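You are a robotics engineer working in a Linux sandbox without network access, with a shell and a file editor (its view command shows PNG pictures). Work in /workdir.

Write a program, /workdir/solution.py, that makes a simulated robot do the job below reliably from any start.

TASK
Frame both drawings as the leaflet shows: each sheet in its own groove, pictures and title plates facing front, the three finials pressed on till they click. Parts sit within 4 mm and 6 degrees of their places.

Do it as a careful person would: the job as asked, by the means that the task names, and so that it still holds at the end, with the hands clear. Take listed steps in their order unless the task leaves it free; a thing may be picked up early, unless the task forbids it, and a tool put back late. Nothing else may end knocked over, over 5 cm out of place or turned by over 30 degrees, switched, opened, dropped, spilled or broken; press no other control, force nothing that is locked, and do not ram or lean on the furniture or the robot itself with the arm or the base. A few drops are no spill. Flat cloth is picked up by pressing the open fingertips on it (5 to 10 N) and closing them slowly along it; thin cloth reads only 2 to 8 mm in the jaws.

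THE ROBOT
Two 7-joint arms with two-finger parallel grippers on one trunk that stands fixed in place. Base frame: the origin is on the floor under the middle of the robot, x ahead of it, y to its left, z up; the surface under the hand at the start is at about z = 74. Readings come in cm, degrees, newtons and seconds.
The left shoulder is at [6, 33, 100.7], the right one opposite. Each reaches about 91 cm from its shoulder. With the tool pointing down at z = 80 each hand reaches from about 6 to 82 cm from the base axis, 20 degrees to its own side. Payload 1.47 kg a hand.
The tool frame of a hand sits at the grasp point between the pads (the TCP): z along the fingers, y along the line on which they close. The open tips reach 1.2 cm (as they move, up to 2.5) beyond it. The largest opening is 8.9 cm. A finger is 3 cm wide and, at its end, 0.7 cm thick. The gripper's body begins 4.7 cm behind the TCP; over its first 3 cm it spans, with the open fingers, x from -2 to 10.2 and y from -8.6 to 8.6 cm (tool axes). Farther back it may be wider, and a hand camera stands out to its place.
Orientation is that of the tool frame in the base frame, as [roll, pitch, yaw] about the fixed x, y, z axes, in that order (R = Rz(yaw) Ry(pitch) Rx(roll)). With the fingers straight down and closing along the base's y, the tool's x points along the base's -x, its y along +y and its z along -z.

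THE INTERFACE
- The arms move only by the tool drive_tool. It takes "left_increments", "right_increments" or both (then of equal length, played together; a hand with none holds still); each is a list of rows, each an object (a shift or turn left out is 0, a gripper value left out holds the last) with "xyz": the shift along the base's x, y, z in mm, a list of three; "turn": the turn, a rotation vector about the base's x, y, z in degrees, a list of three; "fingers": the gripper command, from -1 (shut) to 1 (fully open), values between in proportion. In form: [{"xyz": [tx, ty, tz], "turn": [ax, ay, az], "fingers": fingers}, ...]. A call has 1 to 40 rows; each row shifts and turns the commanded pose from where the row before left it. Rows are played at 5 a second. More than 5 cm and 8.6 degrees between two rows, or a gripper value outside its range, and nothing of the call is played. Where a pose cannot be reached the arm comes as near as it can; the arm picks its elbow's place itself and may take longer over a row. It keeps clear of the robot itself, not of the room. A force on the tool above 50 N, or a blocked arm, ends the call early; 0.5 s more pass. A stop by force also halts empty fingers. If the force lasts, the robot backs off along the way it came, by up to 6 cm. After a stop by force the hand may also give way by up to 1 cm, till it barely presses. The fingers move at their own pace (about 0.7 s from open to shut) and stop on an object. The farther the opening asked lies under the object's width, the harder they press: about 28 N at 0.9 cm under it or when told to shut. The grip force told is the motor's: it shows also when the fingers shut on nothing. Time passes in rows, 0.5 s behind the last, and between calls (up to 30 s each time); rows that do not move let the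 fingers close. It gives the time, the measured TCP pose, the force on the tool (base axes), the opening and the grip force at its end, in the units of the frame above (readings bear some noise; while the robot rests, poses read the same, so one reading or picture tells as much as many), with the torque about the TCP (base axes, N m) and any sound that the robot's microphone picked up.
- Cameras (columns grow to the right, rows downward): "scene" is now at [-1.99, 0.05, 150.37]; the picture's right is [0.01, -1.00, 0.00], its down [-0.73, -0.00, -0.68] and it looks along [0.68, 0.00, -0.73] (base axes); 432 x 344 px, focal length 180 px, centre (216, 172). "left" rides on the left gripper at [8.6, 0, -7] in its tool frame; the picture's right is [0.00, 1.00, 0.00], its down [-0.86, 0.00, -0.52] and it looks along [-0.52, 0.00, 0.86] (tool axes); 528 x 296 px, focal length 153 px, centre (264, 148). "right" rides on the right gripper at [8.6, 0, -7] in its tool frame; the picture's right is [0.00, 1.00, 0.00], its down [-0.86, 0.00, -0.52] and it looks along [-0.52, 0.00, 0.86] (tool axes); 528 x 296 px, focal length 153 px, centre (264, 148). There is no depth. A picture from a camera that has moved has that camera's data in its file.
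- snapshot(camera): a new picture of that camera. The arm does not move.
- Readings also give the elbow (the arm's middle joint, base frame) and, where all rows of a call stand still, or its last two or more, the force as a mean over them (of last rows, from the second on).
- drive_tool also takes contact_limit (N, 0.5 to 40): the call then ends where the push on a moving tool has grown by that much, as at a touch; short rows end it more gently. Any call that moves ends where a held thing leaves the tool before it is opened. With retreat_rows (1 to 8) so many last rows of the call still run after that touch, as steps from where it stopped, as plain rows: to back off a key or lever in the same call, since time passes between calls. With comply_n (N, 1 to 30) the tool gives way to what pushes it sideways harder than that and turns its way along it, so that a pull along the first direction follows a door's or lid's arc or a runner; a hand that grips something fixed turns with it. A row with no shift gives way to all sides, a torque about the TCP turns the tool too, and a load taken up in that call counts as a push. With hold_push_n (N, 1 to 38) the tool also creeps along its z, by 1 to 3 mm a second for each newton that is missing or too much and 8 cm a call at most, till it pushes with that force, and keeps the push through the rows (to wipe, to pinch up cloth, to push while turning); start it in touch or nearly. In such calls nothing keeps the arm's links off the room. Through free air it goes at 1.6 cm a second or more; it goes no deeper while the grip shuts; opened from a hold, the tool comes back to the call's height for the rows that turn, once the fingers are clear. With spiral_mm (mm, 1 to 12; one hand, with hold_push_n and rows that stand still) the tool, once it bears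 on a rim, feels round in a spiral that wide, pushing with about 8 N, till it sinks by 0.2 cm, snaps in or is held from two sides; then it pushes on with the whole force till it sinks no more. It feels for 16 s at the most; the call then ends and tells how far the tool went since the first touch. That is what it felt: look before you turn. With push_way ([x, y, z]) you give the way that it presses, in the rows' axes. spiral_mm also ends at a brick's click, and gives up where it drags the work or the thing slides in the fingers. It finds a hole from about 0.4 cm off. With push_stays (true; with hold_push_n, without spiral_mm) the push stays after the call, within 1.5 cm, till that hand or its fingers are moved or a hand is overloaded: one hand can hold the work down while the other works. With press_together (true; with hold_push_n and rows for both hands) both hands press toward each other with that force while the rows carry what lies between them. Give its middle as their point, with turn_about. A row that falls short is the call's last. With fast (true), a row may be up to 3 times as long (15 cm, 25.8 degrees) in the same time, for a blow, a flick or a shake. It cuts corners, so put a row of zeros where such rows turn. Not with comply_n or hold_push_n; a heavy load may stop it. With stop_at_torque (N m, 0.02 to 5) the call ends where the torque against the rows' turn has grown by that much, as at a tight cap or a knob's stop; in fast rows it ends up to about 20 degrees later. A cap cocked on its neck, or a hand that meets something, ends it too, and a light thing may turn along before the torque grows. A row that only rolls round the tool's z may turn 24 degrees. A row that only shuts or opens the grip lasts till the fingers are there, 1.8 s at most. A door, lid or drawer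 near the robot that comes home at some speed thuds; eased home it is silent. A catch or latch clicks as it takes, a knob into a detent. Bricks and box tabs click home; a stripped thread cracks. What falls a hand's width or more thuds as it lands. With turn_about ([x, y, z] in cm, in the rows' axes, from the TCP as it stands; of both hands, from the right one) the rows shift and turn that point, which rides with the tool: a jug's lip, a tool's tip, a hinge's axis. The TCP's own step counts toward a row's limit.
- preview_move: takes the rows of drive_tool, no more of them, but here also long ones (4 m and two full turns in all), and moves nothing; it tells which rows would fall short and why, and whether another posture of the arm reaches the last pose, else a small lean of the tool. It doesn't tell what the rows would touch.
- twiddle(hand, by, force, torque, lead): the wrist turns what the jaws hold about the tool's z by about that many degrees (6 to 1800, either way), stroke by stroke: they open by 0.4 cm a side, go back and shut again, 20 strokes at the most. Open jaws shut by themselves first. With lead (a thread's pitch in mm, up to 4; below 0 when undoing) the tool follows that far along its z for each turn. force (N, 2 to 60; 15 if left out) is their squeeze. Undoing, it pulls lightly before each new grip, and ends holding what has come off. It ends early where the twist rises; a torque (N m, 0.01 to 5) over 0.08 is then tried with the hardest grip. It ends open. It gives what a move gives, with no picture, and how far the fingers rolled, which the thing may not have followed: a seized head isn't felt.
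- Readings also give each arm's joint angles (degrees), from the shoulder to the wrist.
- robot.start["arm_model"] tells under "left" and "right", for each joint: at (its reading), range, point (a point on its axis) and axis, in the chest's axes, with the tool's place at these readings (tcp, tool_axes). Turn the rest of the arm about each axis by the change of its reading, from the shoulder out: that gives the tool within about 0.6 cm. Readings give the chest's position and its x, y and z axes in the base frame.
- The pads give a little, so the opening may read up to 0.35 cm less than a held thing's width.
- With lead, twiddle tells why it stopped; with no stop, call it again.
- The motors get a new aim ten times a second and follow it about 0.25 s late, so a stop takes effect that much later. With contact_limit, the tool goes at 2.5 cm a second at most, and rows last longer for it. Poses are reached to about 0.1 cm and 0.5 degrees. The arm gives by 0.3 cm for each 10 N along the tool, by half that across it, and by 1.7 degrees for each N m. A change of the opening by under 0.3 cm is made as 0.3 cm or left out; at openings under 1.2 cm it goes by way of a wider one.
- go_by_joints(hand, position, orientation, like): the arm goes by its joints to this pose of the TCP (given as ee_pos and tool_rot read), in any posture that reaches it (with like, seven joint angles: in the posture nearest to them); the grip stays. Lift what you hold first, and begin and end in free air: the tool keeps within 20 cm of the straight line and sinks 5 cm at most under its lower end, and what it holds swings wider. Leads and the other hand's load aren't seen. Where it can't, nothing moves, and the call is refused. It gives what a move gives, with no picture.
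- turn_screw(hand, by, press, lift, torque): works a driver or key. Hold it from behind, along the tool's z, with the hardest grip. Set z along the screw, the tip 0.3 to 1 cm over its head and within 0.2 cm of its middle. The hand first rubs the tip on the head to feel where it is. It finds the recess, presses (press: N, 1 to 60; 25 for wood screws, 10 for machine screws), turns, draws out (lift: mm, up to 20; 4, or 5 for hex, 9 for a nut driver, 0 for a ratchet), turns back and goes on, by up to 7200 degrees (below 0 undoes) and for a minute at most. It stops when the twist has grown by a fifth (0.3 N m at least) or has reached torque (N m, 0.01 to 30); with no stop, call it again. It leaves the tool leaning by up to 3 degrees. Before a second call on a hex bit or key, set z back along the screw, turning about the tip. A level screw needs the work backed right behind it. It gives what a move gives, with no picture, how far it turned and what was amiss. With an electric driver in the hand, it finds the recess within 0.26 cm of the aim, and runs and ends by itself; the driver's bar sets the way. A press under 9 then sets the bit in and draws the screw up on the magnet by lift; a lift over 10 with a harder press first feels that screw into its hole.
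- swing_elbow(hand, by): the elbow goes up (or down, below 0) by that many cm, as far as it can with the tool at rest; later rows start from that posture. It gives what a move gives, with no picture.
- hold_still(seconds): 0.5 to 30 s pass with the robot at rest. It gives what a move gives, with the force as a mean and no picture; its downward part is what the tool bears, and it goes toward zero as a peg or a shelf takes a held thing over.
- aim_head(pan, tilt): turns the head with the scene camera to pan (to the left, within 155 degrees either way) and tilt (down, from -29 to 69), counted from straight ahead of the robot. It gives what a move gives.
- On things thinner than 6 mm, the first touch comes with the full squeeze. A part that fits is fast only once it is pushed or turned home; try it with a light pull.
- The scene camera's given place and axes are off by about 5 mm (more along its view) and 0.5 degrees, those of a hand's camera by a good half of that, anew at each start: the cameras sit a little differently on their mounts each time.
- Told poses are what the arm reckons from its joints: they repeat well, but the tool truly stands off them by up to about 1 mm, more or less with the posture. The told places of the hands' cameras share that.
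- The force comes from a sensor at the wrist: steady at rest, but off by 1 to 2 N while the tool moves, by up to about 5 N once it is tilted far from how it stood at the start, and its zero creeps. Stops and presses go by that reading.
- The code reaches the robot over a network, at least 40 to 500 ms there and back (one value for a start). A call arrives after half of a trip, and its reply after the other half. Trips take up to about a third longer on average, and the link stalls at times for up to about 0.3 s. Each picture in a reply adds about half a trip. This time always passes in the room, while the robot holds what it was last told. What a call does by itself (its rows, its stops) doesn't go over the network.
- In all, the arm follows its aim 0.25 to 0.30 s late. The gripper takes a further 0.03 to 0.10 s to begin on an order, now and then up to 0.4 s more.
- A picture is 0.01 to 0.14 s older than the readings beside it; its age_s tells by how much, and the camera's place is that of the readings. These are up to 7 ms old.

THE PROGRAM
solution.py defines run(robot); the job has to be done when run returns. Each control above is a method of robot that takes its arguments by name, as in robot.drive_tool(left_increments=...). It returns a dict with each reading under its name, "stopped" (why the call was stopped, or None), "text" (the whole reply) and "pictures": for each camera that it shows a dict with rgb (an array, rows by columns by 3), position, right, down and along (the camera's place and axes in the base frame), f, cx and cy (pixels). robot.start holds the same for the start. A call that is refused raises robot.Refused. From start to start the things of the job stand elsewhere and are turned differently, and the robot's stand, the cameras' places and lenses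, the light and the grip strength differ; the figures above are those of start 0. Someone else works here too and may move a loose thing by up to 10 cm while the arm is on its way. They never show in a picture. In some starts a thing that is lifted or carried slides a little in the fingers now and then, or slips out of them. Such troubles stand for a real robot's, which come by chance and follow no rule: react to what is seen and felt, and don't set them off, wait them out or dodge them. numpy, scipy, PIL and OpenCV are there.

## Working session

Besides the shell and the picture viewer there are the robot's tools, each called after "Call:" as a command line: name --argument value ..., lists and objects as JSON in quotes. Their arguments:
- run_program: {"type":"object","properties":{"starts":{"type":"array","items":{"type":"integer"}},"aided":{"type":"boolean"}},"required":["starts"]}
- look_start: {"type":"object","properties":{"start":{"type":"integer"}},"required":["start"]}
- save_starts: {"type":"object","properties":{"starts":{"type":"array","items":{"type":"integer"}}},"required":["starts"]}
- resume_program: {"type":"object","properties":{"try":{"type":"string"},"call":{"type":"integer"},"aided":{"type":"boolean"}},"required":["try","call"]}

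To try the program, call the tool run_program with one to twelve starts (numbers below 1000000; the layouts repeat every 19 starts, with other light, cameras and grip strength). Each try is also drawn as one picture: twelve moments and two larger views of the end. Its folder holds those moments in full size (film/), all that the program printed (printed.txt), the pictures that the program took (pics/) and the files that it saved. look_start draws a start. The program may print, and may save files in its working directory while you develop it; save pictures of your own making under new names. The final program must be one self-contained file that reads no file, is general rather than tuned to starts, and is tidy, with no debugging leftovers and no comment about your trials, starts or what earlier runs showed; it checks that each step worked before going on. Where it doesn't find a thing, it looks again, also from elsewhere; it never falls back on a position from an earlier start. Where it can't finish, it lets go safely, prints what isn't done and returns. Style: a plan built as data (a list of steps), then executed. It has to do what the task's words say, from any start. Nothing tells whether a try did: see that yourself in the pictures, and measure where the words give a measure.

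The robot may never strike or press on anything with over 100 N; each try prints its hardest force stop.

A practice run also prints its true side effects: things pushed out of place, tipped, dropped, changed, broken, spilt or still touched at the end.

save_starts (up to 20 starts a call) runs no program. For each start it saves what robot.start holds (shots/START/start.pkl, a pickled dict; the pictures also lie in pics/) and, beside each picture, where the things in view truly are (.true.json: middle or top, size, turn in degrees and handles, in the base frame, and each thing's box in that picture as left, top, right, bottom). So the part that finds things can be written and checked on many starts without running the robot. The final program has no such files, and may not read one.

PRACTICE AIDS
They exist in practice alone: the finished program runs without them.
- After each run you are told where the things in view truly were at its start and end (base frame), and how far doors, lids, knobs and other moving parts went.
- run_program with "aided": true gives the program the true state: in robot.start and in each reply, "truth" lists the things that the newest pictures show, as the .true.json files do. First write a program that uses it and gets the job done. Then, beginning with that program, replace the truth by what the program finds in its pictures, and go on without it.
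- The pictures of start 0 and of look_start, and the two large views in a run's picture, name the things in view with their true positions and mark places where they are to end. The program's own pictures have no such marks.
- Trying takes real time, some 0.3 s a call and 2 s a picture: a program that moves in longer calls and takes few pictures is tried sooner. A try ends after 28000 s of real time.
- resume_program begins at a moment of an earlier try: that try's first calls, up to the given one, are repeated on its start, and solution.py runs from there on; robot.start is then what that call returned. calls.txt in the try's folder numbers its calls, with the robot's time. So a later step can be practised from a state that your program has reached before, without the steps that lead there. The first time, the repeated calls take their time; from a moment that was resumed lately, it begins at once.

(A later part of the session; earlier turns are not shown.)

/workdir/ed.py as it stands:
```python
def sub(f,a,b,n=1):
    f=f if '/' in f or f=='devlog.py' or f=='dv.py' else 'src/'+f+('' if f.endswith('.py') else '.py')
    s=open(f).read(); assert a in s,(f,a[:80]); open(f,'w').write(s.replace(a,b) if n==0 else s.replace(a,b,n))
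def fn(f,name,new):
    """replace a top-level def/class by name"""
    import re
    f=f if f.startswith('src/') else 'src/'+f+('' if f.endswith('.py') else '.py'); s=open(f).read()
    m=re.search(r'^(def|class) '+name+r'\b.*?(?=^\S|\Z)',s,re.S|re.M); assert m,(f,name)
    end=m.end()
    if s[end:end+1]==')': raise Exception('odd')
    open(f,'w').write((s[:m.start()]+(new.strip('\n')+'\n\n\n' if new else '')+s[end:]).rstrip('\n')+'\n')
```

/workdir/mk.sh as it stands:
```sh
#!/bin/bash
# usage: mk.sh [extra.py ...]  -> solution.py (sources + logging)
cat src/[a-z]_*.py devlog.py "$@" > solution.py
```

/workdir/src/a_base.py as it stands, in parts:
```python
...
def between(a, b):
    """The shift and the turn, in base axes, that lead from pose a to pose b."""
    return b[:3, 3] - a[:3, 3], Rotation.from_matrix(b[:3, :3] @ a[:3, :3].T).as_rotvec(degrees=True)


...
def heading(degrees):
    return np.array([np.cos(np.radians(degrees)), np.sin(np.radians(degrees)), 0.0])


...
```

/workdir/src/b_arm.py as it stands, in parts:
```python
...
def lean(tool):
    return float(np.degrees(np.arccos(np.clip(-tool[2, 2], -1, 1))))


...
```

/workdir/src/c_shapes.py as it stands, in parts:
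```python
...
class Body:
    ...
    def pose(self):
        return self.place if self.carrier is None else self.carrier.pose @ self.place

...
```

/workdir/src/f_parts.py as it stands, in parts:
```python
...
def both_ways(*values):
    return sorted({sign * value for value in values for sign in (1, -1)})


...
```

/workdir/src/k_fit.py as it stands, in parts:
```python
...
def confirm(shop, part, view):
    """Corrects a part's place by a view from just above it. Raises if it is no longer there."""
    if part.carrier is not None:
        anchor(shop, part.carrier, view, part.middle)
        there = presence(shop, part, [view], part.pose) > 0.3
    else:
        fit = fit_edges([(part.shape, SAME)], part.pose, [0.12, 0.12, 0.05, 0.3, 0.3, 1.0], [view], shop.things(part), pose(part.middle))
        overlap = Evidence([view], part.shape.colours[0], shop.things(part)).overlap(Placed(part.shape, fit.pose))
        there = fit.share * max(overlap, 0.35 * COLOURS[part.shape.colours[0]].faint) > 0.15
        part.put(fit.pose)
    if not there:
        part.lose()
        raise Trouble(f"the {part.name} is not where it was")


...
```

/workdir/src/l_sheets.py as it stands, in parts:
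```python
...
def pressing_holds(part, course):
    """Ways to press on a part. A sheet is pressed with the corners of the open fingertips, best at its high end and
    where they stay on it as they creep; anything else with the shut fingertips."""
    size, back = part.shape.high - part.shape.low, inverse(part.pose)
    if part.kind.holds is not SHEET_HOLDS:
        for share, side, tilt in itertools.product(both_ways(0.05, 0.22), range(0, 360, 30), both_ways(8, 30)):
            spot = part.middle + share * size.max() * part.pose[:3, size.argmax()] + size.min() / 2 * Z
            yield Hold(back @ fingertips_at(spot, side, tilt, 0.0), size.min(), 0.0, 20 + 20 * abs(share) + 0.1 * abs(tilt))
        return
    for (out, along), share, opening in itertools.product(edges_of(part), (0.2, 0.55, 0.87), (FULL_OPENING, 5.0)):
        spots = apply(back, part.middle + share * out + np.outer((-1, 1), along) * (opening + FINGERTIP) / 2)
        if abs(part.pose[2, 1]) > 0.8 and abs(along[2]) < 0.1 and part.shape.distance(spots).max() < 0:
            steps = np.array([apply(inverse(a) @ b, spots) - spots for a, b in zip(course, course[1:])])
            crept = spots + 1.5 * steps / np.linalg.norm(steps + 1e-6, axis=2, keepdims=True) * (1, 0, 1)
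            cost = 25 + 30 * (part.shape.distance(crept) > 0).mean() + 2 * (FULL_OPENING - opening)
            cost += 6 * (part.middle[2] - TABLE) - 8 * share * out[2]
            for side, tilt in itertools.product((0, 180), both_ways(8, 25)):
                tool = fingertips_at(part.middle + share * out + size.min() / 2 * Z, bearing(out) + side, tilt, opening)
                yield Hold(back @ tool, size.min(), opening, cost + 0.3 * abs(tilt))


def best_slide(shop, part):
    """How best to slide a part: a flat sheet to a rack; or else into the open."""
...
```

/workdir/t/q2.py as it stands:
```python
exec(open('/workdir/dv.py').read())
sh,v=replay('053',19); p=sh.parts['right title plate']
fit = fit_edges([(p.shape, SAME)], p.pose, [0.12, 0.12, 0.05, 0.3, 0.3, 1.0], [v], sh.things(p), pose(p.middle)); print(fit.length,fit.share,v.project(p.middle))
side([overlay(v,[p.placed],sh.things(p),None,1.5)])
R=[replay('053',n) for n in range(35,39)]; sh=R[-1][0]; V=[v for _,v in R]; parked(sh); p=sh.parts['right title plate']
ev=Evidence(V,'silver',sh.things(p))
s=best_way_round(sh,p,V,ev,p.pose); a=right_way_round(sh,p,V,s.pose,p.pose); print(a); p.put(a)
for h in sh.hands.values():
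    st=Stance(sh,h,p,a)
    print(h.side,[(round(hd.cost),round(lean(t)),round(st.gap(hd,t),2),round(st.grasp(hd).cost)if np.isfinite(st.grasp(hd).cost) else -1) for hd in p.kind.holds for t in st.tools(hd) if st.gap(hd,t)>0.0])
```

View /workdir/tmp/m.png

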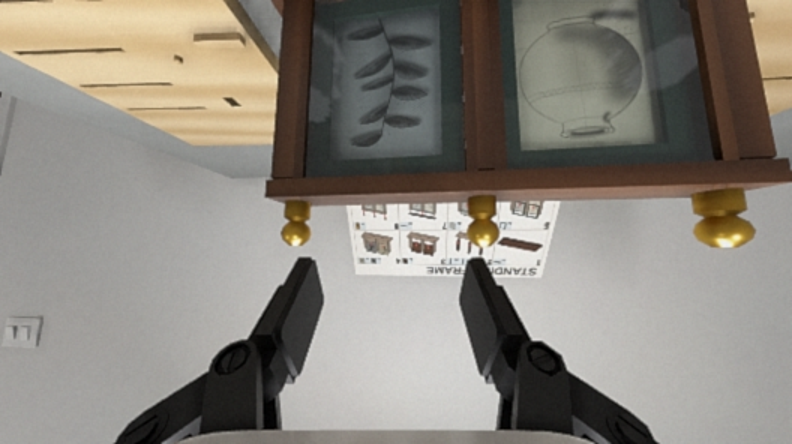

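```bash
cd /workdir && ./py - <<'E'
from ed import *
sub('k_fit',"there = fit.share * max(","there = fit.length < 3 or fit.share * max(")
sub('l_sheets','''        for share, side, tilt in itertools.product(both_ways(0.05, 0.22), range(0, 360, 30), both_ways(8, 30)):
            spot = part.middle + share * size.max() * part.pose[:3, size.argmax()] + size.min() / 2 * Z
''','''        for share, side, tilt in itertools.product(both_ways(0.05, 0.22), range(0, 360, 30), both_ways(8, 30, 45)):
            spot = part.middle + share * size.max() * part.pose[:3, size.argmax()] + size.min() / 2 * Z - tilt / 60 * heading(side)
''')
E
cat >> t/q2.py <<'E'
t0=time.time(); r=best_slide(sh,p); print(r.cost,r.hand and (r.hand.side,r.hold.width,lean(r.course[0]@r.hold.tool),between(r.course[0],r.course[-1])[0],(r.course[0]@r.hold.tool)),time.time()-t0)
E
./py t/q2.py | tail -5
```

```text
right [(20, 45, 0.06, -1), (20, 52, 0.17, -1), (20, 52, 0.17, -1), (20, 60, 0.17, -1), (28, 35, 0.03, -1), (28, 45, 0.17, -1), (28, 52, 0.17, -1), (28, 52, 0.17, -1), (28, 60, 0.17, -1)]
53.378980105353286 ('left', np.float64(0.3), 44.999999999999986, array([-7.95,  0.85,  0.  ]), array([[ -0.61,  -0.5 ,   0.61,  48.38],
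       [ -0.35,   0.87,   0.35, -10.16],
       [ -0.71,  -0.  ,  -0.71,  79.54],
       [  0.  ,   0.  ,   0.  ,   1.  ]])) 11.932858228683472
```

```bash
cd /workdir && ./py - <<'E'
from ed import *
sub('l_sheets','''size.min() / 2 * Z - tilt / 60 * heading(side)
''','''size.min() / 2 * Z
            spot -= part.shape.flat * tilt / 60 * heading(side)
''')
E
./py t/q2.py | tail -4 | head -1; rm -rf old/src_055; cp -r src old/src_055; ./mk.sh; python3 -c "import ast;ast.parse(open('solution.py').read())"; cat sumlog.py | head -40
```

```text
53.378980105353286 ('left', np.float64(0.3), 44.999999999999986, array([-7.95,  0.85,  0.  ]), array([[ -0.61,  -0.5 ,   0.61,  48.38],
import sys,re,glob
for d in sorted(glob.glob(f'/workdir/runs/{sys.argv[1]}*')):
    L=open(d+'/log.txt').read(); o=[]
    for blk in L.split('STEP ')[1:]:
        name=blk.split('\n')[0]; name=re.sub(r' c\d+$','',name).replace('fit the ','').replace('left ','l').replace('right ','r').replace('middle ','m').replace('press the ','P').replace(' home','').replace('title ','')
        n=len(re.findall(r'^   c',blk,re.M)); pk=len(re.findall('stopped in row \d+ \(\w+ hand\): the force',blk))
        sl=[float(x) for x in re.findall(r'measure .*? moved in tool \[\s*\S+\s+\S+\s+(\S+)',blk)]
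        o.append(f"{name[:6]}:{n}"+(f'/p{pk}' if pk else '')+(f'/s{max(sl):.1f}' if sl and max(sl)>0.3 else '')+('/DROP' if 'held thing' in blk else '')+('/R' if 'REGAIN' in blk else '')+('/FAIL' if 'FAILED' in blk else ''))
    print(d.split('/')[-1],' '.join(o))
```

Call:
run_program --starts '[71,72,73,74,75,76,77,78,79,80,81,82]'

```text
start 71: the program ran to its end; ended at 853 s after 566 calls; force stops 0; side effects: none; picture: runs/055_start71/film.png
truly, at the start (base frame, cm): frame plinth middle [59.7, -3.0, 75.2], turned 8.0 degrees; end post middle [63.3, 24.7, 82.9], turned -93.0 degrees; middle post middle [62.9, 19.0, 82.9], turned -93.0 degrees; end post middle [62.7, -28.5, 82.9], turned 94.0 degrees; glazing pane middle [60.4, 34.9, 81.1], turned -93.0 degrees; window mount middle [55.7, 35.2, 81.2], turned -93.0 degrees; pot study middle [51.4, 35.5, 81.1], turned -93.0 degrees; backing board middle [64.9, 34.7, 81.1], turned -93.0 degrees; gold title plate middle [50.8, 25.5, 76.4], turned -93.0 degrees; glazing pane middle [60.0, -38.7, 81.1], turned -86.0 degrees; window mount middle [55.3, -39.1, 81.2], turned -86.0 degrees; leaf study middle [51.0, -39.4, 81.1], turned -86.0 degrees; backing board middle [64.5, -38.4, 81.1], turned -86.0 degrees; silver title plate middle [50.3, -29.4, 76.4], turned -86.0 degrees; top rail middle [60.3, -22.8, 77.2], turned 4.0 degrees; finial middle [58.0, 23.9, 76.7], turned -136.0 degrees
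truly, at the end (base frame, cm): frame plinth middle [51.4, -1.6, 75.2], turned -89.0 degrees; end post middle [52.5, 10.6, 83.5], turned -88.0 degrees; middle post middle [52.8, -1.6, 83.5], turned -88.0 degrees; end post middle [53.1, -13.8, 83.5], turned 92.0 degrees; glazing pane middle [51.7, 4.4, 83.2], turned -88.0 degrees; window mount middle [52.3, 4.6, 83.2], turned -88.0 degrees; pot study middle [52.9, 4.5, 83.2], turned -88.0 degrees; gold title plate middle [48.2, 4.4, 76.8], turned -89.0 degrees; glazing pane middle [52.0, -7.8, 83.2], turned -89.0 degrees; window mount middle [52.6, -7.7, 83.2], turned -89.0 degrees; leaf study middle [53.2, -7.6, 83.2], turned -89.0 degrees; silver title plate middle [48.4, -7.8, 76.8], turned -88.0 degrees; top rail middle [52.8, -1.6, 90.6], turned -89.0 degrees; finial middle [52.5, 10.6, 92.7], turned 54.0 degrees
fit the left finial: the left hand lost what it held
fit the left finial: the left hand lost what it held
fit the right title plate: the plinth is not where it was
The frame is built.
calls 566 views 128 cpu 128

start 72: the program ran to its end; ended at 1017 s after 590 calls; force stops 0; side effects: none; picture: runs/055_start72/film.png
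truly, at the start (base frame, cm): frame plinth middle [57.7, -5.6, 75.2], turned -17.0 degrees; end post middle [64.0, 27.1, 82.9], turned -88.0 degrees; middle post middle [64.2, 21.3, 82.9], turned -88.0 degrees; end post middle [63.2, -29.5, 82.9], turned 93.0 degrees; glazing pane middle [60.1, 36.9, 81.1], turned -88.0 degrees; window mount middle [55.4, 36.7, 81.2], turned -88.0 degrees; pot study middle [51.1, 36.6, 81.1], turned -88.0 degrees; backing board middle [64.6, 37.1, 81.1], turned -88.0 degrees; gold title plate middle [51.5, 26.6, 76.4], turned -88.0 degrees; glazing pane middle [60.2, -39.7, 81.1], turned -87.0 degrees; window mount middle [55.5, -39.9, 81.2], turned -87.0 degrees; leaf study middle [51.2, -40.1, 81.1], turned -87.0 degrees; backing board middle [64.7, -39.5, 81.1], turned -87.0 degrees; silver title plate middle [50.7, -30.2, 76.4], turned -87.0 degrees; top rail middle [60.9, -23.7, 77.2], turned 3.0 degrees; finial middle [58.5, 28.5, 76.7], turned 38.0 degrees
truly, at the end (base frame, cm): frame plinth middle [50.9, -1.3, 75.2], turned -85.0 degrees; end post middle [51.4, 11.0, 83.5], turned -85.0 degrees; middle post middle [52.4, -1.2, 83.5], turned 94.0 degrees; end post middle [53.3, -13.4, 83.5], turned 96.0 degrees; glazing pane middle [50.9, 4.9, 83.2], turned -85.0 degrees; window mount middle [51.5, 4.9, 83.2], turned -85.0 degrees; pot study middle [52.1, 5.0, 83.2], turned -85.0 degrees; gold title plate middle [47.3, 4.5, 76.8], turned -85.0 degrees; glazing pane middle [51.9, -7.4, 83.2], turned -86.0 degrees; window mount middle [52.5, -7.3, 83.2], turned -86.0 degrees; leaf study middle [53.2, -7.3, 83.2], turned -86.0 degrees; silver title plate middle [48.3, -7.6, 76.8], turned -85.0 degrees; top rail middle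 [52.3, -1.2, 90.6], turned -85.0 degrees; finial middle [51.4, 11.0, 92.7], turned -9.0 degrees; finial middle [52.4, -1.2, 92.7], turned 77.0 degrees; finial middle [53.3, -13.4, 92.7], turned -70.0 degrees
set the plinth ready: the plinth is not where it was
The frame is built.
calls 590 views 123 cpu 279

start 73: the program ran to its end; ended at 2417 s after 987 calls; force stops 0; side effects: none; picture: runs/055_start73/film.png
truly, at the start (base frame, cm): frame plinth middle [58.6, -7.4, 75.2], turned -145.0 degrees; end post middle [64.1, 20.7, 82.9], turned -89.0 degrees; middle post middle [64.2, 14.9, 82.9], turned -89.0 degrees; end post middle [64.0, -33.0, 82.9], turned 90.0 degrees; glazing pane middle [60.5, 30.6, 81.1], turned -89.0 degrees; window mount middle [55.8, 30.5, 81.2], turned -89.0 degrees; pot study middle [51.5, 30.5, 81.1], turned -89.0 degrees; backing board middle [65.0, 30.7, 81.1], turned -89.0 degrees; gold title plate middle [51.6, 20.5, 76.4], turned -89.0 degrees; glazing pane middle [60.5, -43.0, 81.1], turned -90.0 degrees; window mount middle [55.8, -43.0, 81.2], turned -90.0 degrees; leaf study middle [51.5, -43.0, 81.1], turned -90.0 degrees; backing board middle [65.0, -43.0, 81.1], turned -90.0 degrees; silver title plate middle [51.5, -33.0, 76.4], turned -90.0 degrees; top rail middle [62.0, -27.1, 77.2], turned 0.0 degrees; finial middle [58.7, 22.8, 76.7], turned 40.0 degrees
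truly, at the end (base frame, cm): frame plinth middle [51.8, -6.3, 75.2], turned -91.0 degrees; end post middle [53.5, 5.9, 83.5], turned -92.0 degrees; middle post middle [53.2, -6.3, 83.5], turned -92.0 degrees; end post middle [52.9, -18.5, 83.5], turned 89.0 degrees; glazing pane middle [52.4, -0.3, 83.2], turned -92.0 degrees; window mount middle [53.0, -0.1, 83.2], turned -92.0 degrees; pot study middle [53.7, -0.2, 83.2], turned -92.0 degrees; backing board middle [54.3, -0.2, 83.2], turned -92.0 degrees; gold title plate middle [48.8, 0.0, 76.8], turned -91.0 degrees; glazing pane middle [52.1, -12.3, 83.2], turned -91.0 degrees; window mount middle [52.7, -12.4, 83.2], turned -91.0 degrees; leaf study middle [53.3, -12.4, 83.2], turned -91.0 degrees; backing board middle [53.9, -12.4, 83.2], turned -91.0 degrees; silver title plate middle [38.1, -32.1, 75.4], turned 135.0 degrees; top rail middle [53.2, -6.3, 90.6], turned -91.0 degrees; finial middle [53.5, 5.9, 92.7], turned 47.0 degrees
set the plinth ready: the plinth is not where it was
fit the right title plate: the right title plate is not where it was
fit the right title plate: the right title plate is not where it was
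fit the right title plate: the right hand finds no way to [ 63. -27.  91.]
fit the right title plate: the right title plate is not where it was
fit the right title plate: the right title plate cannot be moved as it lies
fit the right title plate: the right title plate cannot be moved as it lies
Not done: fit the right title plate; take the hands clear
calls 987 views 242 cpu 891

start 74: the program ran to its end; ended at 1179 s after 627 calls; force stops 0; side effects: none; picture: runs/055_start74/film.png
truly, at the start (base frame, cm): frame plinth middle [67.4, -5.2, 75.2], turned 44.0 degrees; end post middle [69.0, 19.0, 82.9], turned -90.0 degrees; middle post middle [69.0, 13.2, 82.9], turned -90.0 degrees; end post middle [68.9, -33.1, 82.9], turned 92.0 degrees; glazing pane middle [65.5, 29.0, 81.1], turned -90.0 degrees; window mount middle [60.8, 29.0, 81.2], turned -90.0 degrees; pot study middle [56.5, 29.0, 81.1], turned -90.0 degrees; backing board middle [70.0, 29.0, 81.1], turned -90.0 degrees; gold title plate middle [56.5, 19.0, 76.4], turned -90.0 degrees; glazing pane middle [65.7, -43.1, 81.1], turned -88.0 degrees; window mount middle [61.0, -43.3, 81.2], turned -88.0 degrees; leaf study middle [56.7, -43.4, 81.1], turned -88.0 degrees; backing board middle [70.2, -43.0, 81.1], turned -88.0 degrees; silver title plate middle [56.4, -33.4, 76.4], turned -88.0 degrees; top rail middle [66.7, -27.2, 77.2], turned 2.0 degrees; finial middle [62.0, 19.0, 77.3], turned -90.0 degrees
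truly, at the end (base frame, cm): frame plinth middle [54.4, -7.1, 75.2], turned -88.0 degrees; end post middle [55.5, 5.1, 83.5], turned -90.0 degrees; middle post middle [55.9, -7.1, 83.5], turned -89.0 degrees; end post middle [56.1, -19.3, 83.5], turned 92.0 degrees; glazing pane middle [54.8, -1.0, 83.2], turned -88.0 degrees; window mount middle [55.4, -1.0, 83.2], turned -88.0 degrees; pot study middle [56.0, -1.0, 83.2], turned -88.0 degrees; backing board middle [56.6, -1.0, 83.2], turned -88.0 degrees; gold title plate middle [51.1, -1.2, 76.8], turned -89.0 degrees; glazing pane middle [55.0, -13.3, 83.2], turned -89.0 degrees; window mount middle [55.7, -13.2, 83.2], turned -89.0 degrees; leaf study middle [56.3, -13.2, 83.2], turned -89.0 degrees; backing board middle [56.9, -13.2, 83.2], turned -89.0 degrees; silver title plate middle [56.6, -33.5, 76.4], turned -88.0 degrees; top rail middle [55.8, -7.1, 90.6], turned -88.0 degrees; finial middle [55.5, 5.1, 92.7], turned -149.0 degrees
fit the right finial: the right hand lost what it held
fit the right title plate: the right hand lost what it held
fit the right title plate: the right hand lost the right title plate
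fit the right title plate: the right title plate cannot be moved as it lies
fit the right title plate: the right title plate cannot be moved as it lies
fit the right title plate: the right title plate cannot be moved as it lies
Not done: fit the right title plate; take the hands clear
calls 627 views 143 cpu 253

start 75: the program ran to its end; ended at 336 s after 193 calls; force stops 0; side effects: none; picture: runs/055_start75/film.png
truly, at the start (base frame, cm): frame plinth middle [60.9, 2.1, 75.2], turned -62.0 degrees; end post middle [64.0, 29.0, 82.9], turned -90.0 degrees; middle post middle [55.5, 47.7, 82.6], turned 56.0 degrees; end post middle [63.9, -25.0, 82.9], turned 89.0 degrees; glazing pane middle [60.5, 39.0, 81.1], turned -90.0 degrees; window mount middle [55.8, 39.0, 81.2], turned -90.0 degrees; pot study middle [51.5, 39.0, 81.1], turned -90.0 degrees; backing board middle [65.0, 39.0, 81.1], turned -90.0 degrees; gold title plate middle [51.5, 29.0, 76.4], turned -90.0 degrees; glazing pane middle [60.2, -35.0, 81.1], turned -91.0 degrees; window mount middle [55.6, -34.9, 81.2], turned -91.0 degrees; leaf study middle [51.2, -34.8, 81.1], turned -91.0 degrees; backing board middle [64.7, -35.1, 81.1], turned -91.0 degrees; silver title plate middle [51.4, -24.8, 76.4], turned -91.0 degrees; top rail middle [62.0, -19.1, 77.2], turned -1.0 degrees; finial middle [58.9, 27.6, 76.7], turned 29.0 degrees
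truly, at the end (base frame, cm): frame plinth middle [52.1, 1.7, 75.2], turned -82.0 degrees; end post middle [51.9, 14.0, 83.5], turned -81.0 degrees; middle post middle [53.5, 1.9, 83.5], turned -83.0 degrees; end post middle [55.1, -10.2, 83.5], turned 98.0 degrees; glazing pane middle [60.5, 39.0, 81.1], turned -90.0 degrees; window mount middle [55.8, 39.0, 81.2], turned -90.0 degrees; pot study middle [51.5, 39.0, 81.1], turned -90.0 degrees; backing board middle [53.7, 8.0, 83.2], turned -82.0 degrees; gold title plate middle [51.5, 29.0, 76.4], turned -90.0 degrees; glazing pane middle [59.9, -35.0, 81.1], turned -91.0 degrees; window mount middle [55.6, -34.9, 81.2], turned -91.0 degrees; leaf study middle [51.2, -34.8, 81.1], turned -91.0 degrees; backing board middle [62.3, -35.1, 81.8], turned -91.0 degrees; silver title plate middle [51.4, -24.8, 76.4], turned -91.0 degrees; top rail middle [62.0, -19.1, 77.2], turned -1.0 degrees; finial middle [58.9, 27.6, 76.7], turned 29.0 degrees
fit the right backing: the right hand lost what it held
fit the right backing: the right backing cannot be moved as it lies
fit the right backing: the right backing cannot be moved as it lies
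fit the right backing: the right backing cannot be moved as it lies
Not done: fit the right backing; fit the left drawing; fit the right drawing; fit the left mount; fit the right mount; fit the left pane; fit the right pane; fit the top rail; fit the right finial; fit the left finial; fit the middle finial; fit the left title plate; fit the right title plate; take the hands clear
calls 193 views 51 cpu 53

start 76: the program ran to its end; ended at 1165 s after 598 calls; force stops 0; side effects: none; picture: runs/055_start76/film.png
truly, at the start (base frame, cm): frame plinth middle [64.2, 3.2, 75.2], turned -112.0 degrees; end post middle [69.0, 29.0, 82.9], turned -90.0 degrees; middle post middle [69.0, 23.2, 82.9], turned -90.0 degrees; end post middle [66.8, -41.7, 82.6], turned -72.0 degrees; glazing pane middle [65.5, 39.0, 81.1], turned -90.0 degrees; window mount middle [60.8, 39.0, 81.2], turned -90.0 degrees; pot study middle [56.5, 39.0, 81.1], turned -90.0 degrees; backing board middle [70.0, 39.0, 81.1], turned -90.0 degrees; gold title plate middle [56.5, 29.0, 76.4], turned -90.0 degrees; glazing pane middle [65.5, -33.0, 81.1], turned -90.0 degrees; window mount middle [60.8, -33.0, 81.2], turned -90.0 degrees; leaf study middle [56.5, -33.0, 81.1], turned -90.0 degrees; backing board middle [70.0, -33.0, 81.1], turned -90.0 degrees; silver title plate middle [56.5, -23.0, 76.4], turned -90.0 degrees; top rail middle [67.0, -17.1, 77.2], turned 0.0 degrees; finial middle [62.0, 29.0, 77.3], turned -90.0 degrees
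truly, at the end (base frame, cm): frame plinth middle [54.3, 3.6, 75.2], turned -98.0 degrees; end post middle [57.3, 15.5, 83.5], turned -98.0 degrees; middle post middle [55.7, 3.4, 83.5], turned -97.0 degrees; end post middle [54.1, -8.6, 83.5], turned 82.0 degrees; glazing pane middle [55.6, 9.7, 83.2], turned -97.0 degrees; window mount middle [56.2, 9.6, 83.2], turned -97.0 degrees; pot study middle [56.8, 9.5, 83.2], turned -97.0 degrees; gold title plate middle [52.0, 10.1, 76.8], turned -98.0 degrees; glazing pane middle [54.0, -2.5, 83.2], turned -98.0 degrees; window mount middle [54.6, -2.6, 83.2], turned -98.0 degrees; leaf study middle [55.2, -2.7, 83.2], turned -98.0 degrees; silver title plate middle [50.5, -2.0, 76.8], turned -97.0 degrees; top rail middle [55.7, 3.5, 90.6], turned -98.0 degrees; finial middle [57.3, 15.5, 92.7], turned -97.0 degrees; finial middle [55.7, 3.4, 92.7], turned -111.0 degrees; finial middle [54.1, -8.6, 92.7], turned -156.0 degrees
fit the right title plate: the left hand fell short of [ 56. -23.  83.]
The frame is built.
calls 598 views 120 cpu 213

start 77: the program ran to its end; ended at 834 s after 537 calls; force stops 0; side effects: none; picture: runs/055_start77/film.png
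truly, at the start (base frame, cm): frame plinth middle [64.6, -6.8, 75.2], turned -65.0 degrees; end post middle [64.0, 19.0, 82.9], turned -90.0 degrees; middle post middle [64.0, 13.2, 82.9], turned -90.0 degrees; end post middle [64.0, -33.0, 82.9], turned 90.0 degrees; glazing pane middle [60.5, 29.0, 81.1], turned -90.0 degrees; window mount middle [55.8, 29.0, 81.2], turned -90.0 degrees; pot study middle [51.5, 29.0, 81.1], turned -90.0 degrees; backing board middle [65.0, 29.0, 81.1], turned -90.0 degrees; gold title plate middle [51.5, 19.0, 76.4], turned -90.0 degrees; glazing pane middle [60.5, -43.0, 81.1], turned -90.0 degrees; window mount middle [55.8, -43.0, 81.2], turned -90.0 degrees; leaf study middle [51.5, -43.0, 81.1], turned -90.0 degrees; backing board middle [65.0, -43.0, 81.1], turned -90.0 degrees; silver title plate middle [51.5, -33.0, 76.4], turned -90.0 degrees; top rail middle [62.0, -27.1, 77.2], turned 0.0 degrees; finial middle [57.0, 19.0, 77.3], turned -90.0 degrees
truly, at the end (base frame, cm): frame plinth middle [52.1, -7.0, 75.2], turned -89.0 degrees; end post middle [53.3, 5.3, 83.5], turned -90.0 degrees; middle post middle [53.6, -7.0, 83.5], turned -89.0 degrees; end post middle [53.9, -19.1, 83.5], turned 92.0 degrees; glazing pane middle [52.5, -0.8, 83.2], turned -88.0 degrees; window mount middle [53.1, -0.8, 83.2], turned -88.0 degrees; pot study middle [53.7, -0.9, 83.2], turned -88.0 degrees; gold title plate middle [48.9, -0.9, 76.8], turned -89.0 degrees; glazing pane middle [52.8, -13.1, 83.2], turned -89.0 degrees; window mount middle [53.4, -13.1, 83.2], turned -89.0 degrees; leaf study middle [54.0, -13.1, 83.2], turned -89.0 degrees; silver title plate middle [49.1, -13.1, 76.8], turned -89.0 degrees; top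 rail middle [53.6, -6.9, 90.6], turned -89.0 degrees; finial middle [53.3, 5.3, 92.7], turned -149.0 degrees; blue drape middle [61.4, 51.4, 75.8], its own corners [[58.1, 52.7, 74.1], [51.6, 45.3, 75.9], [67.4, 50.2, 74.1], [63.4, 59.7, 74.1]], 28% lying open
fit the right mount: the right hand lost what it held
The frame is built.
calls 537 views 119 cpu 150

start 78: the program ran to its end; ended at 866 s after 518 calls; force stops 0; side effects: none; picture: runs/055_start78/film.png
truly, at the start (base frame, cm): frame plinth middle [57.7, -1.2, 75.2], turned -174.0 degrees; end post middle [64.0, 29.0, 82.9], turned -90.0 degrees; middle post middle [64.0, 23.2, 82.9], turned -90.0 degrees; end post middle [64.0, -23.0, 82.9], turned 90.0 degrees; glazing pane middle [60.5, 39.0, 81.1], turned -90.0 degrees; window mount middle [55.8, 39.0, 81.2], turned -90.0 degrees; pot study middle [51.5, 39.0, 81.1], turned -90.0 degrees; backing board middle [65.0, 39.0, 81.1], turned -90.0 degrees; gold title plate middle [51.5, 29.0, 76.4], turned -90.0 degrees; glazing pane middle [60.5, -33.0, 81.1], turned -90.0 degrees; window mount middle [55.8, -33.0, 81.2], turned -90.0 degrees; leaf study middle [51.5, -33.0, 81.1], turned -90.0 degrees; backing board middle [65.0, -33.0, 81.1], turned -90.0 degrees; silver title plate middle [51.5, -23.0, 76.4], turned -90.0 degrees; top rail middle [62.0, -17.1, 77.2], turned 0.0 degrees; finial middle [57.0, 29.0, 77.3], turned -90.0 degrees
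truly, at the end (base frame, cm): frame plinth middle [52.2, 3.0, 75.2], turned -93.0 degrees; end post middle [54.3, 15.2, 83.5], turned -94.0 degrees; middle post middle [53.6, 3.0, 83.5], turned -94.0 degrees; end post middle [53.0, -9.2, 83.5], turned 87.0 degrees; glazing pane middle [53.0, 9.1, 83.2], turned -93.0 degrees; window mount middle [53.7, 9.1, 83.2], turned -93.0 degrees; pot study middle [54.3, 9.0, 83.2], turned -93.0 degrees; gold title plate middle [49.5, 9.3, 76.8], turned -93.0 degrees; glazing pane middle [52.4, -3.0, 83.2], turned -93.0 degrees; window mount middle [53.0, -3.1, 83.2], turned -93.0 degrees; leaf study middle [53.6, -3.1, 83.2], turned -93.0 degrees; silver title plate middle [48.8, -2.8, 76.8], turned -93.0 degrees; top rail middle [53.7, 2.9, 90.6], turned 87.0 degrees; finial middle [53.6, 3.0, 92.7], turned -63.0 degrees
set the plinth ready: the plinth is not where it was
fit the top rail: the right hand lost what it held
The frame is built.
calls 518 views 117 cpu 66

start 79: the program ran to its end; ended at 1001 s after 582 calls; force stops 0; side effects: none; picture: runs/055_start79/film.png
truly, at the start (base frame, cm): frame plinth middle [63.2, 10.7, 75.2], turned 164.0 degrees; end post middle [68.3, 35.9, 82.9], turned -91.0 degrees; middle post middle [68.2, 30.1, 82.9], turned -91.0 degrees; end post middle [72.7, -30.2, 76.9], turned 133.0 degrees; glazing pane middle [65.0, 46.0, 81.1], turned -91.0 degrees; window mount middle [60.3, 46.1, 81.2], turned -91.0 degrees; pot study middle [56.0, 46.2, 81.1], turned -91.0 degrees; backing board middle [69.5, 45.9, 81.1], turned -91.0 degrees; gold title plate middle [55.8, 36.2, 76.4], turned -91.0 degrees; glazing pane middle [65.5, -28.0, 81.1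], turned -90.0 degrees; window mount middle [60.8, -28.0, 81.2], turned -90.0 degrees; leaf study middle [56.5, -28.0, 81.1], turned -90.0 degrees; backing board middle [69.7, -28.0, 81.1], turned -90.0 degrees; silver title plate middle [56.5, -18.0, 76.4], turned -90.0 degrees; top rail middle [67.0, -12.1, 77.2], turned 0.0 degrees; finial middle [61.3, 36.1, 77.3], turned -91.0 degrees
truly, at the end (base frame, cm): frame plinth middle [54.0, 8.8, 75.2], turned -95.0 degrees; end post middle [56.4, 20.9, 83.5], turned -95.0 degrees; middle post middle [55.4, 8.7, 83.5], turned -95.0 degrees; end post middle [54.4, -3.4, 83.5], turned 85.0 degrees; glazing pane middle [55.0, 15.0, 83.2], turned -95.0 degrees; window mount middle [55.6, 14.8, 83.2], turned -95.0 degrees; pot study middle [56.2, 14.9, 83.2], turned -95.0 degrees; gold title plate middle [51.4, 15.2, 76.8], turned -96.0 degrees; glazing pane middle [54.0, 2.8, 83.2], turned -95.0 degrees; window mount middle [54.6, 2.7, 83.2], turned -95.0 degrees; leaf study middle [55.2, 2.6, 83.2], turned -95.0 degrees; silver title plate middle [50.4, 3.0, 76.8], turned -95.0 degrees; top rail middle [55.4, 8.7, 90.6], turned 85.0 degrees; finial middle [55.4, 8.7, 92.7], turned -95.0 degrees
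set the plinth ready: the plinth could not be gripped
The frame is built.
calls 582 views 128 cpu 312

start 80: the program ran to its end; ended at 3497 s after 1312 calls; force stops 0; side effects: none; picture: runs/055_start80/film.png
truly, at the start (base frame, cm): frame plinth middle [63.1, 2.8, 75.2], turned -90.0 degrees; end post middle [73.1, 57.3, 75.8], turned -98.0 degrees; middle post middle [69.0, 23.2, 82.9], turned -90.0 degrees; end post middle [68.7, -23.3, 82.9], turned 90.0 degrees; glazing pane middle [65.5, 39.0, 81.1], turned -90.0 degrees; window mount middle [60.8, 39.0, 81.2], turned -90.0 degrees; pot study middle [56.5, 39.0, 81.1], turned -90.0 degrees; backing board middle [70.0, 39.0, 81.1], turned -90.0 degrees; gold title plate middle [56.5, 29.0, 76.4], turned -90.0 degrees; glazing pane middle [65.1, -33.3, 81.1], turned -90.0 degrees; window mount middle [60.4, -33.2, 81.2], turned -90.0 degrees; leaf study middle [56.1, -33.2, 81.1], turned -90.0 degrees; backing board middle [69.6, -33.3, 81.1], turned -90.0 degrees; silver title plate middle [56.2, -23.2, 76.4], turned -90.0 degrees; top rail middle [66.7, -17.4, 77.2], turned 0.0 degrees; finial middle [62.0, 29.0, 77.3], turned -90.0 degrees
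truly, at the end (base frame, cm): frame plinth middle [54.1, 2.6, 75.2], turned -90.0 degrees; end post middle [55.5, 14.8, 83.5], turned -89.0 degrees; middle post middle [55.6, 2.6, 83.5], turned -90.0 degrees; end post middle [55.6, -9.6, 83.5], turned 90.0 degrees; glazing pane middle [59.1, 39.5, 75.9], turned -91.0 degrees; window mount middle [55.2, 8.7, 83.2], turned -90.0 degrees; pot study middle [55.9, 8.7, 83.2], turned -90.0 degrees; gold title plate middle [56.5, 29.0, 76.4], turned -90.0 degrees; glazing pane middle [54.7, -3.4, 83.2], turned -90.0 degrees; window mount middle [55.3, -3.4, 83.2], turned -90.0 degrees; leaf study middle [55.9, -3.4, 83.2], turned -90.0 degrees; silver title plate middle [56.2, -23.2, 76.4], turned -90.0 degrees; top rail middle [66.7, -17.4, 77.2], turned 0.0 degrees; finial middle [62.0, 29.0, 77.3], turned -90.0 degrees; finial middle [66.5, 25.7, 76.7], turned -147.0 degrees; finial middle [61.7, -23.3, 77.3], turned -90.0 degrees
fit the left pane: the left hand lost what it held
fit the left pane: the left pane is not to be found
fit the left pane: the left pane is not to be found
fit the left pane: the left pane is not to be found
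fit the left pane: the left pane is not to be found
fit the left pane: the left pane is not to be found
fit the left pane: the left pane is not to be found
fit the left pane: the left pane is not to be found
fit the left pane: the left pane is not to be found
fit the left pane: the left pane is not to be found
fit the left pane: the left pane is not to be found
fit the left pane: the left pane is not to be found
Not done: fit the left pane; fit the top rail; fit the right finial; fit the left finial; fit the middle finial; fit the left title plate; fit the right title plate; take the hands clear
calls 1312 views 382 cpu 1503

start 81: the program ran to its end; ended at 850 s after 505 calls; force stops 0; side effects: none; picture: runs/055_start81/film.png
truly, at the start (base frame, cm): frame plinth middle [57.9, 0.1, 75.2], turned 167.0 degrees; end post middle [64.0, 24.0, 82.9], turned -90.0 degrees; middle post middle [64.0, 18.2, 82.9], turned -90.0 degrees; end post middle [62.8, -28.6, 82.9], turned 94.0 degrees; glazing pane middle [60.5, 34.0, 81.1], turned -90.0 degrees; window mount middle [55.8, 34.0, 81.2], turned -90.0 degrees; pot study middle [51.5, 34.0, 81.1], turned -90.0 degrees; backing board middle [65.0, 34.0, 81.1], turned -90.0 degrees; gold title plate middle [51.5, 24.0, 76.4], turned -90.0 degrees; glazing pane middle [60.1, -38.8, 81.1], turned -86.0 degrees; window mount middle [55.5, -39.2, 81.2], turned -86.0 degrees; leaf study middle [51.2, -39.5, 81.1], turned -86.0 degrees; backing board middle [64.6, -38.5, 81.1], turned -86.0 degrees; silver title plate middle [50.4, -29.6, 76.4], turned -86.0 degrees; top rail middle [60.4, -22.9, 77.2], turned 4.0 degrees; finial middle [57.0, 24.0, 77.3], turned -90.0 degrees
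truly, at the end (base frame, cm): frame plinth middle [51.2, -2.2, 75.2], turned -92.0 degrees; end post middle [53.0, 9.9, 83.5], turned -93.0 degrees; middle post middle [52.7, -2.3, 83.5], turned -92.0 degrees; end post middle [52.3, -14.4, 83.5], turned 88.0 degrees; glazing pane middle [51.9, 3.9, 83.2], turned -92.0 degrees; window mount middle [52.5, 3.8, 83.2], turned -92.0 degrees; pot study middle [53.1, 3.8, 83.2], turned -92.0 degrees; gold title plate middle [48.3, 4.0, 76.8], turned -92.0 degrees; glazing pane middle [51.6, -8.3, 83.2], turned -92.0 degrees; window mount middle [52.1, -8.4, 83.2], turned -92.0 degrees; leaf study middle [52.8, -8.3, 83.2], turned -92.0 degrees; silver title plate middle [47.9, -8.2, 76.8], turned -92.0 degrees; top rail middle [52.6, -2.3, 90.6], turned -92.0 degrees; finial middle [53.0, 9.9, 92.7], turned -122.0 degrees; finial middle [52.7, -2.3, 92.7], turned -107.0 degrees; finial middle [52.3, -14.5, 92.7], turned -76.0 degrees
The frame is built.
calls 505 views 107 cpu 60

start 82: the program ran to its end; ended at 1016 s after 543 calls; force stops 0; side effects: none; picture: runs/055_start82/film.png
truly, at the start (base frame, cm): frame plinth middle [65.2, 1.5, 75.2], turned -150.0 degrees; end post middle [69.0, 29.0, 82.9], turned -90.0 degrees; middle post middle [69.0, 23.2, 82.9], turned -90.0 degrees; end post middle [69.0, -23.0, 82.9], turned 90.0 degrees; glazing pane middle [65.5, 39.0, 81.1], turned -90.0 degrees; window mount middle [60.8, 39.0, 81.2], turned -90.0 degrees; pot study middle [56.5, 39.0, 81.1], turned -90.0 degrees; backing board middle [70.0, 39.0, 81.1], turned -90.0 degrees; gold title plate middle [56.5, 29.0, 76.4], turned -90.0 degrees; glazing pane middle [65.5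, -33.0, 81.1], turned -90.0 degrees; window mount middle [60.8, -33.0, 81.2], turned -90.0 degrees; leaf study middle [56.5, -33.0, 81.1], turned -90.0 degrees; backing board middle [70.0, -33.0, 81.1], turned -90.0 degrees; silver title plate middle [56.5, -23.0, 76.4], turned -90.0 degrees; top rail middle [67.0, -17.1, 77.2], turned 0.0 degrees; finial middle [60.1, 28.1, 76.7], turned 89.0 degrees
truly, at the end (base frame, cm): frame plinth middle [54.2, 3.0, 75.2], turned -94.0 degrees; end post middle [56.4, 15.1, 83.5], turned -93.0 degrees; middle post middle [55.7, 2.9, 83.5], turned -94.0 degrees; end post middle [54.9, -9.2, 83.5], turned 86.0 degrees; glazing pane middle [55.1, 9.0, 83.2], turned -94.0 degrees; window mount middle [55.7, 8.9, 83.2], turned -94.0 degrees; pot study middle [56.4, 8.9, 83.2], turned -94.0 degrees; gold title plate middle [51.5, 9.3, 76.8], turned -94.0 degrees; glazing pane middle [54.4, -3.1, 83.2], turned -94.0 degrees; window mount middle [55.0, -3.2, 83.2], turned -94.0 degrees; leaf study middle [55.6, -3.2, 83.2], turned -94.0 degrees; silver title plate middle [50.7, -2.9, 76.8], turned -93.0 degrees; top rail middle [55.7, 2.9, 90.6], turned -94.0 degrees; finial middle [56.4, 15.1, 92.7], turned -41.0 degrees; finial middle [55.7, 2.9, 92.7], turned -95.0 degrees
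set the plinth ready: the plinth could not be gripped
The frame is built.
calls 543 views 112 cpu 82
```

```bash
cd /workdir; awk '/STEP fit the right title plate/{f=1} f' runs/055_start73/log.txt | grep -v "resembl\|find_stand\|view\|^   c" | cut -c1-175 | head -60; echo; awk '/STEP fit the right title plate/{f=1} f' runs/055_start74/log.txt | grep -v "resembl\|find_stand\|view\|^   c" | cut -c1-175 | head -36
```

```text
STEP fit the right title plate c478
 choose_carry right cost 31.8 hold 0 w 5.6 cam -0 lean 0 -> -135 0 True [63.2s]
 anchor right rack share 0.79 len 208 at [ 61.87 -36.84  75.86] -0.0  [0.1s]
 presence right title plate 0.90 [0.0s]
 best_way_round right title plate 0.68 [ 37.93 -32.06  75.39] up [-0.  0.  1.] [0.1s]
 best_way_round right title plate 0.61 [ 49.5  -27.16  75.71] up [ 0.01  1.   -0.01] [0.2s]
 hunt right title plate 0.74 [ 49.49 -27.15  75.62] up [ 0.03  1.   -0.05] [6.7s]
 best_way_round right title plate 0.62 [ 49.49 -27.16  75.7 ] up [ 0.02 -1.    0.01] [0.2s]
 best_way_round right title plate 0.38 [ 57.12 -35.74  78.69] up [-0.93  0.18 -0.33] [0.1s]
 hunt right title plate 0.39 [ 57.12 -35.77  78.72] up [-0.9   0.08 -0.43] [7.6s]
 best_way_round right title plate 0.74 [ 49.5  -27.16  75.76] up [-0.   -1.   -0.01] [0.3s]
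 inspect right title plate True  [16.4s]
 choose_carry False [0.7s]
 best_slide right cost 18 push op 0.0 lean 0 by [-6.    0.02  0.  ] [1.2s]
 drag [ 43.5  -27.14  75.76] 180 [1.3s]
 best_way_round right title plate 0.21 [ 43.65 -27.39  75.31] up [-0.19  0.98 -0.04] [0.1s]
 best_way_round right title plate 0.60 [ 49.41 -27.32  75.96] up [-0. -1. -0.] [0.2s]
 hunt right title plate 0.77 [ 49.46 -27.07  75.61] up [-0.   -1.    0.04] [7.9s]
 inspect right title plate True  [8.9s]
 choose_carry False [0.8s]
 best_slide right cost 21 push op 0.0 lean 15 by [-6.   -0.03  0.  ] [1.6s]
 drag [ 43.46 -27.1   75.61] -180 [1.7s]
 best_way_round right title plate 0.23 [ 44.43 -27.08  75.5 ] up [ 0.16  0.99 -0.04] [0.1s]
 best_way_round right title plate 0.61 [ 49.41 -27.14  75.66] up [0.03 1.   0.01] [0.2s]
 hunt right title plate 0.61 [ 49.41 -27.14  75.66] up [0.03 1.   0.01] [7.4s]
 best_way_round right title plate 0.60 [ 49.44 -27.22  75.94] up [ 0.  1. -0.] [0.3s]
 best_way_round right title plate 0.49 [ 56.85 -36.21  77.25] up [0. 0. 1.] [0.1s]
 hunt right title plate 0.52 [ 56.8  -36.28  77.28] up [-0.  0.  1.] [9.1s]
 best_way_round right title plate 0.69 [ 49.46 -27.14  75.7 ] up [-0.02  1.    0.  ] [0.3s]
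 best_way_round right title plate 0.52 [ 49.39 -39.24  76.37] up [-0.01  0.91  0.42] [0.3s]
 hunt right title plate 0.74 [ 49.36 -38.95  75.9 ] up [-0.01  0.99  0.17] [10.4s]
 inspect right title plate True  [29.6s]
 choose_carry right cost 39.9 hold 20 w 5.6 cam -0 lean 25 -> -0 25 True [0.8s]
 REGAIN
 best_way_round right title plate 0.61 [ 62.51 -45.43  77.1 ] up [ 0.21 -0.14  0.97] [0.1s]
 hunt right title plate 0.61 [ 62.51 -45.43  77.1 ] up [ 0.21 -0.14  0.97] [6.9s]
 best_way_round right title plate 0.42 [ 62.74 -45.29  77.01] up [0.88 0.46 0.12] [0.1s]
 best_way_round right title plate 0.54 [ 60.2  -43.79  77.74] up [ 0.   -0.13  0.99] [0.1s]
 hunt right title plate 0.55 [ 60.19 -43.46  77.74] up [-0.   -0.12  0.99] [6.2s]
 best_way_round right title plate 0.51 [ 60.12 -43.47  77.31] up [0. 0. 1.] [0.2s]
 best_way_round right title plate 0.54 [ 52.92 -36.54  75.97] up [ 0. -1. -0.] [0.2s]
 hunt right title plate 0.54 [ 52.92 -36.54  75.97] up [ 0. -1. -0.] [7.9s]
 best_way_round right title plate 0.54 [ 52.95 -36.54  75.98] up [-0.  1. -0.] [0.3s]
 best_way_round right title plate 0.54 [ 52.95 -38.51  75.7 ] up [ 0.02 -1.    0.  ] [0.3s]
 hunt right title plate 0.54 [ 52.94 -38.34  75.98] up [ 0. -1. -0.] [10.5s]
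 best_way_round right title plate 0.56 [ 52.94 -38.3   75.69] up [-0.01  1.    0.  ] [0.3s]
 best_way_round right title plate 0.56 [ 52.98 -36.02  75.72] up [ 0.01 -1.    0.  ] [0.3s]
 hunt right title plate 0.56 [ 52.98 -36.02  75.72] up [ 0.01 -1.    0.  ] [12.2s]
 inspect right title plate True  [39.4s]
 choose_carry False [0.6s]
 best_slide right cost 23 push op 0.0 lean 0 by [-10.    -0.04   0.  ] [10.1s]
 drag [ 42.98 -36.06  75.72] -180 [10.4s]
 best_way_round right title plate 0.21 [ 42.77 -36.3   75.92] up [-0.03  1.   -0.  ] [0.1s]
 best_way_round right title plate 0.75 [ 49.38 -32.22  75.68] up [-0.    1.   -0.04] [0.2s]
 hunt right title plate 0.77 [ 49.38 -32.17  75.46] up [-0.    0.99 -0.11] [6.7s]
 inspect right title plate True  [7.2s]
 choose_carry False [0.7s]
 best_slide right cost 19 push op 0.0 lean 0 by [-6.    0.01  0.  ] [2.0s]
 drag [ 43.38 -32.16  75.46] 180 [2.0s]
 best_way_round right title plate 0.23 [ 43.26 -32.26  75.83] up [-0.22  0.97  0.06] [0.1s]

STEP fit the right title plate c532
 choose_carry right cost 43.6 hold 3 w 5.6 cam -178 lean 16 -> -178 16 False [8.6s]
 anchor right rack share 0.77 len 221 at [ 66.95 -37.1   75.84] 1.8  [0.1s]
 presence right title plate 0.75 [0.0s]
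 REGAIN
 !measure: the right hand lost the right title plate
 REGAIN
  PREVIEW c548 n14 right hand would fall short: row 12, 13 (row 12: the arm would meet the robot's body; short by 2.7 cm and 7.0 degrees; another posture of the arm reaches th
 best_way_round right title plate 0.67 [ 54.5  -15.56  78.33] up [0.01 0.24 0.97] [0.2s]
 hunt right title plate 0.67 [ 54.5  -15.56  78.33] up [0.01 0.24 0.97] [7.9s]
 best_way_round right title plate 0.51 [ 54.72 -15.45  78.77] up [0.03 0.06 1.  ] [0.1s]
 best_way_round right title plate 0.59 [ 56.2  -15.56  76.63] up [ 0.03  1.   -0.05] [0.2s]
 hunt right title plate 0.63 [ 56.19 -15.42  76.54] up [ 0.  1. -0.] [8.0s]
 best_way_round right title plate 0.55 [ 56.21 -15.51  76.54] up [ 0.  1. -0.] [0.2s]
 best_way_round right title plate 0.59 [ 54.96 -15.52  78.03] up [0.02 0.36 0.93] [0.2s]
 hunt right title plate 0.59 [ 54.93 -15.47  78.04] up [0.   0.36 0.93] [9.8s]
 best_way_round right title plate 0.55 [ 55.23 -15.49  78.13] up [ 0.94 -0.34 -0.03] [0.1s]
 best_way_round right title plate 0.58 [ 56.14 -15.77  76.98] up [0.01 1.   0.06] [0.3s]
 hunt right title plate 0.58 [ 56.12 -15.81  76.98] up [0.01 1.   0.08] [10.8s]
 best_way_round right title plate 0.55 [ 56.22 -15.68  76.54] up [-0. -1.  0.] [0.3s]
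 best_way_round right title plate 0.53 [ 54.64 -15.71  77.88] up [-0.99 -0.12 -0.06] [0.2s]
 hunt right title plate 0.57 [ 54.68 -15.5   77.94] up [-0.02 -0.17  0.98] [11.7s]
 inspect right title plate True  [43.3s]
 choose_carry False [0.4s]
 best_slide None [7.0s]
 !drag: the right title plate cannot be moved as it lies
  PREVIEW c584 n21 right hand would fall short: row 19, 20 (row 19: the arm would meet the robot's body; short by 1.7 cm and 6.0 degrees; another posture of the arm reaches th
FAILED fit the right title plate
STEP fit the right title plate c587
 best_way_round right title plate 0.55 [ 54.92 -15.44  77.78] up [-0.   -0.05 -1.  ] [0.1s]
 best_way_round right title plate 0.70 [ 56.22 -15.91  76.53] up [ 0.  1. -0.] [0.1s]
 hunt right title plate 0.70 [ 56.22 -15.91  76.53] up [ 0.  1. -0.] [6.2s]
 best_way_round right title plate 0.63 [ 56.22 -15.92  76.53] up [-0. -1.  0.] [0.2s]
 best_way_round right title plate 0.63 [ 56.22 -15.9   76.53] up [0. 1. 0.] [0.2s]
 hunt right title plate 0.63 [ 56.22 -15.9   76.53] up [0. 1. 0.] [7.7s]
 best_way_round right title plate 0.58 [ 56.22 -15.92  76.53] up [-0. -1.  0.] [0.2s]
```

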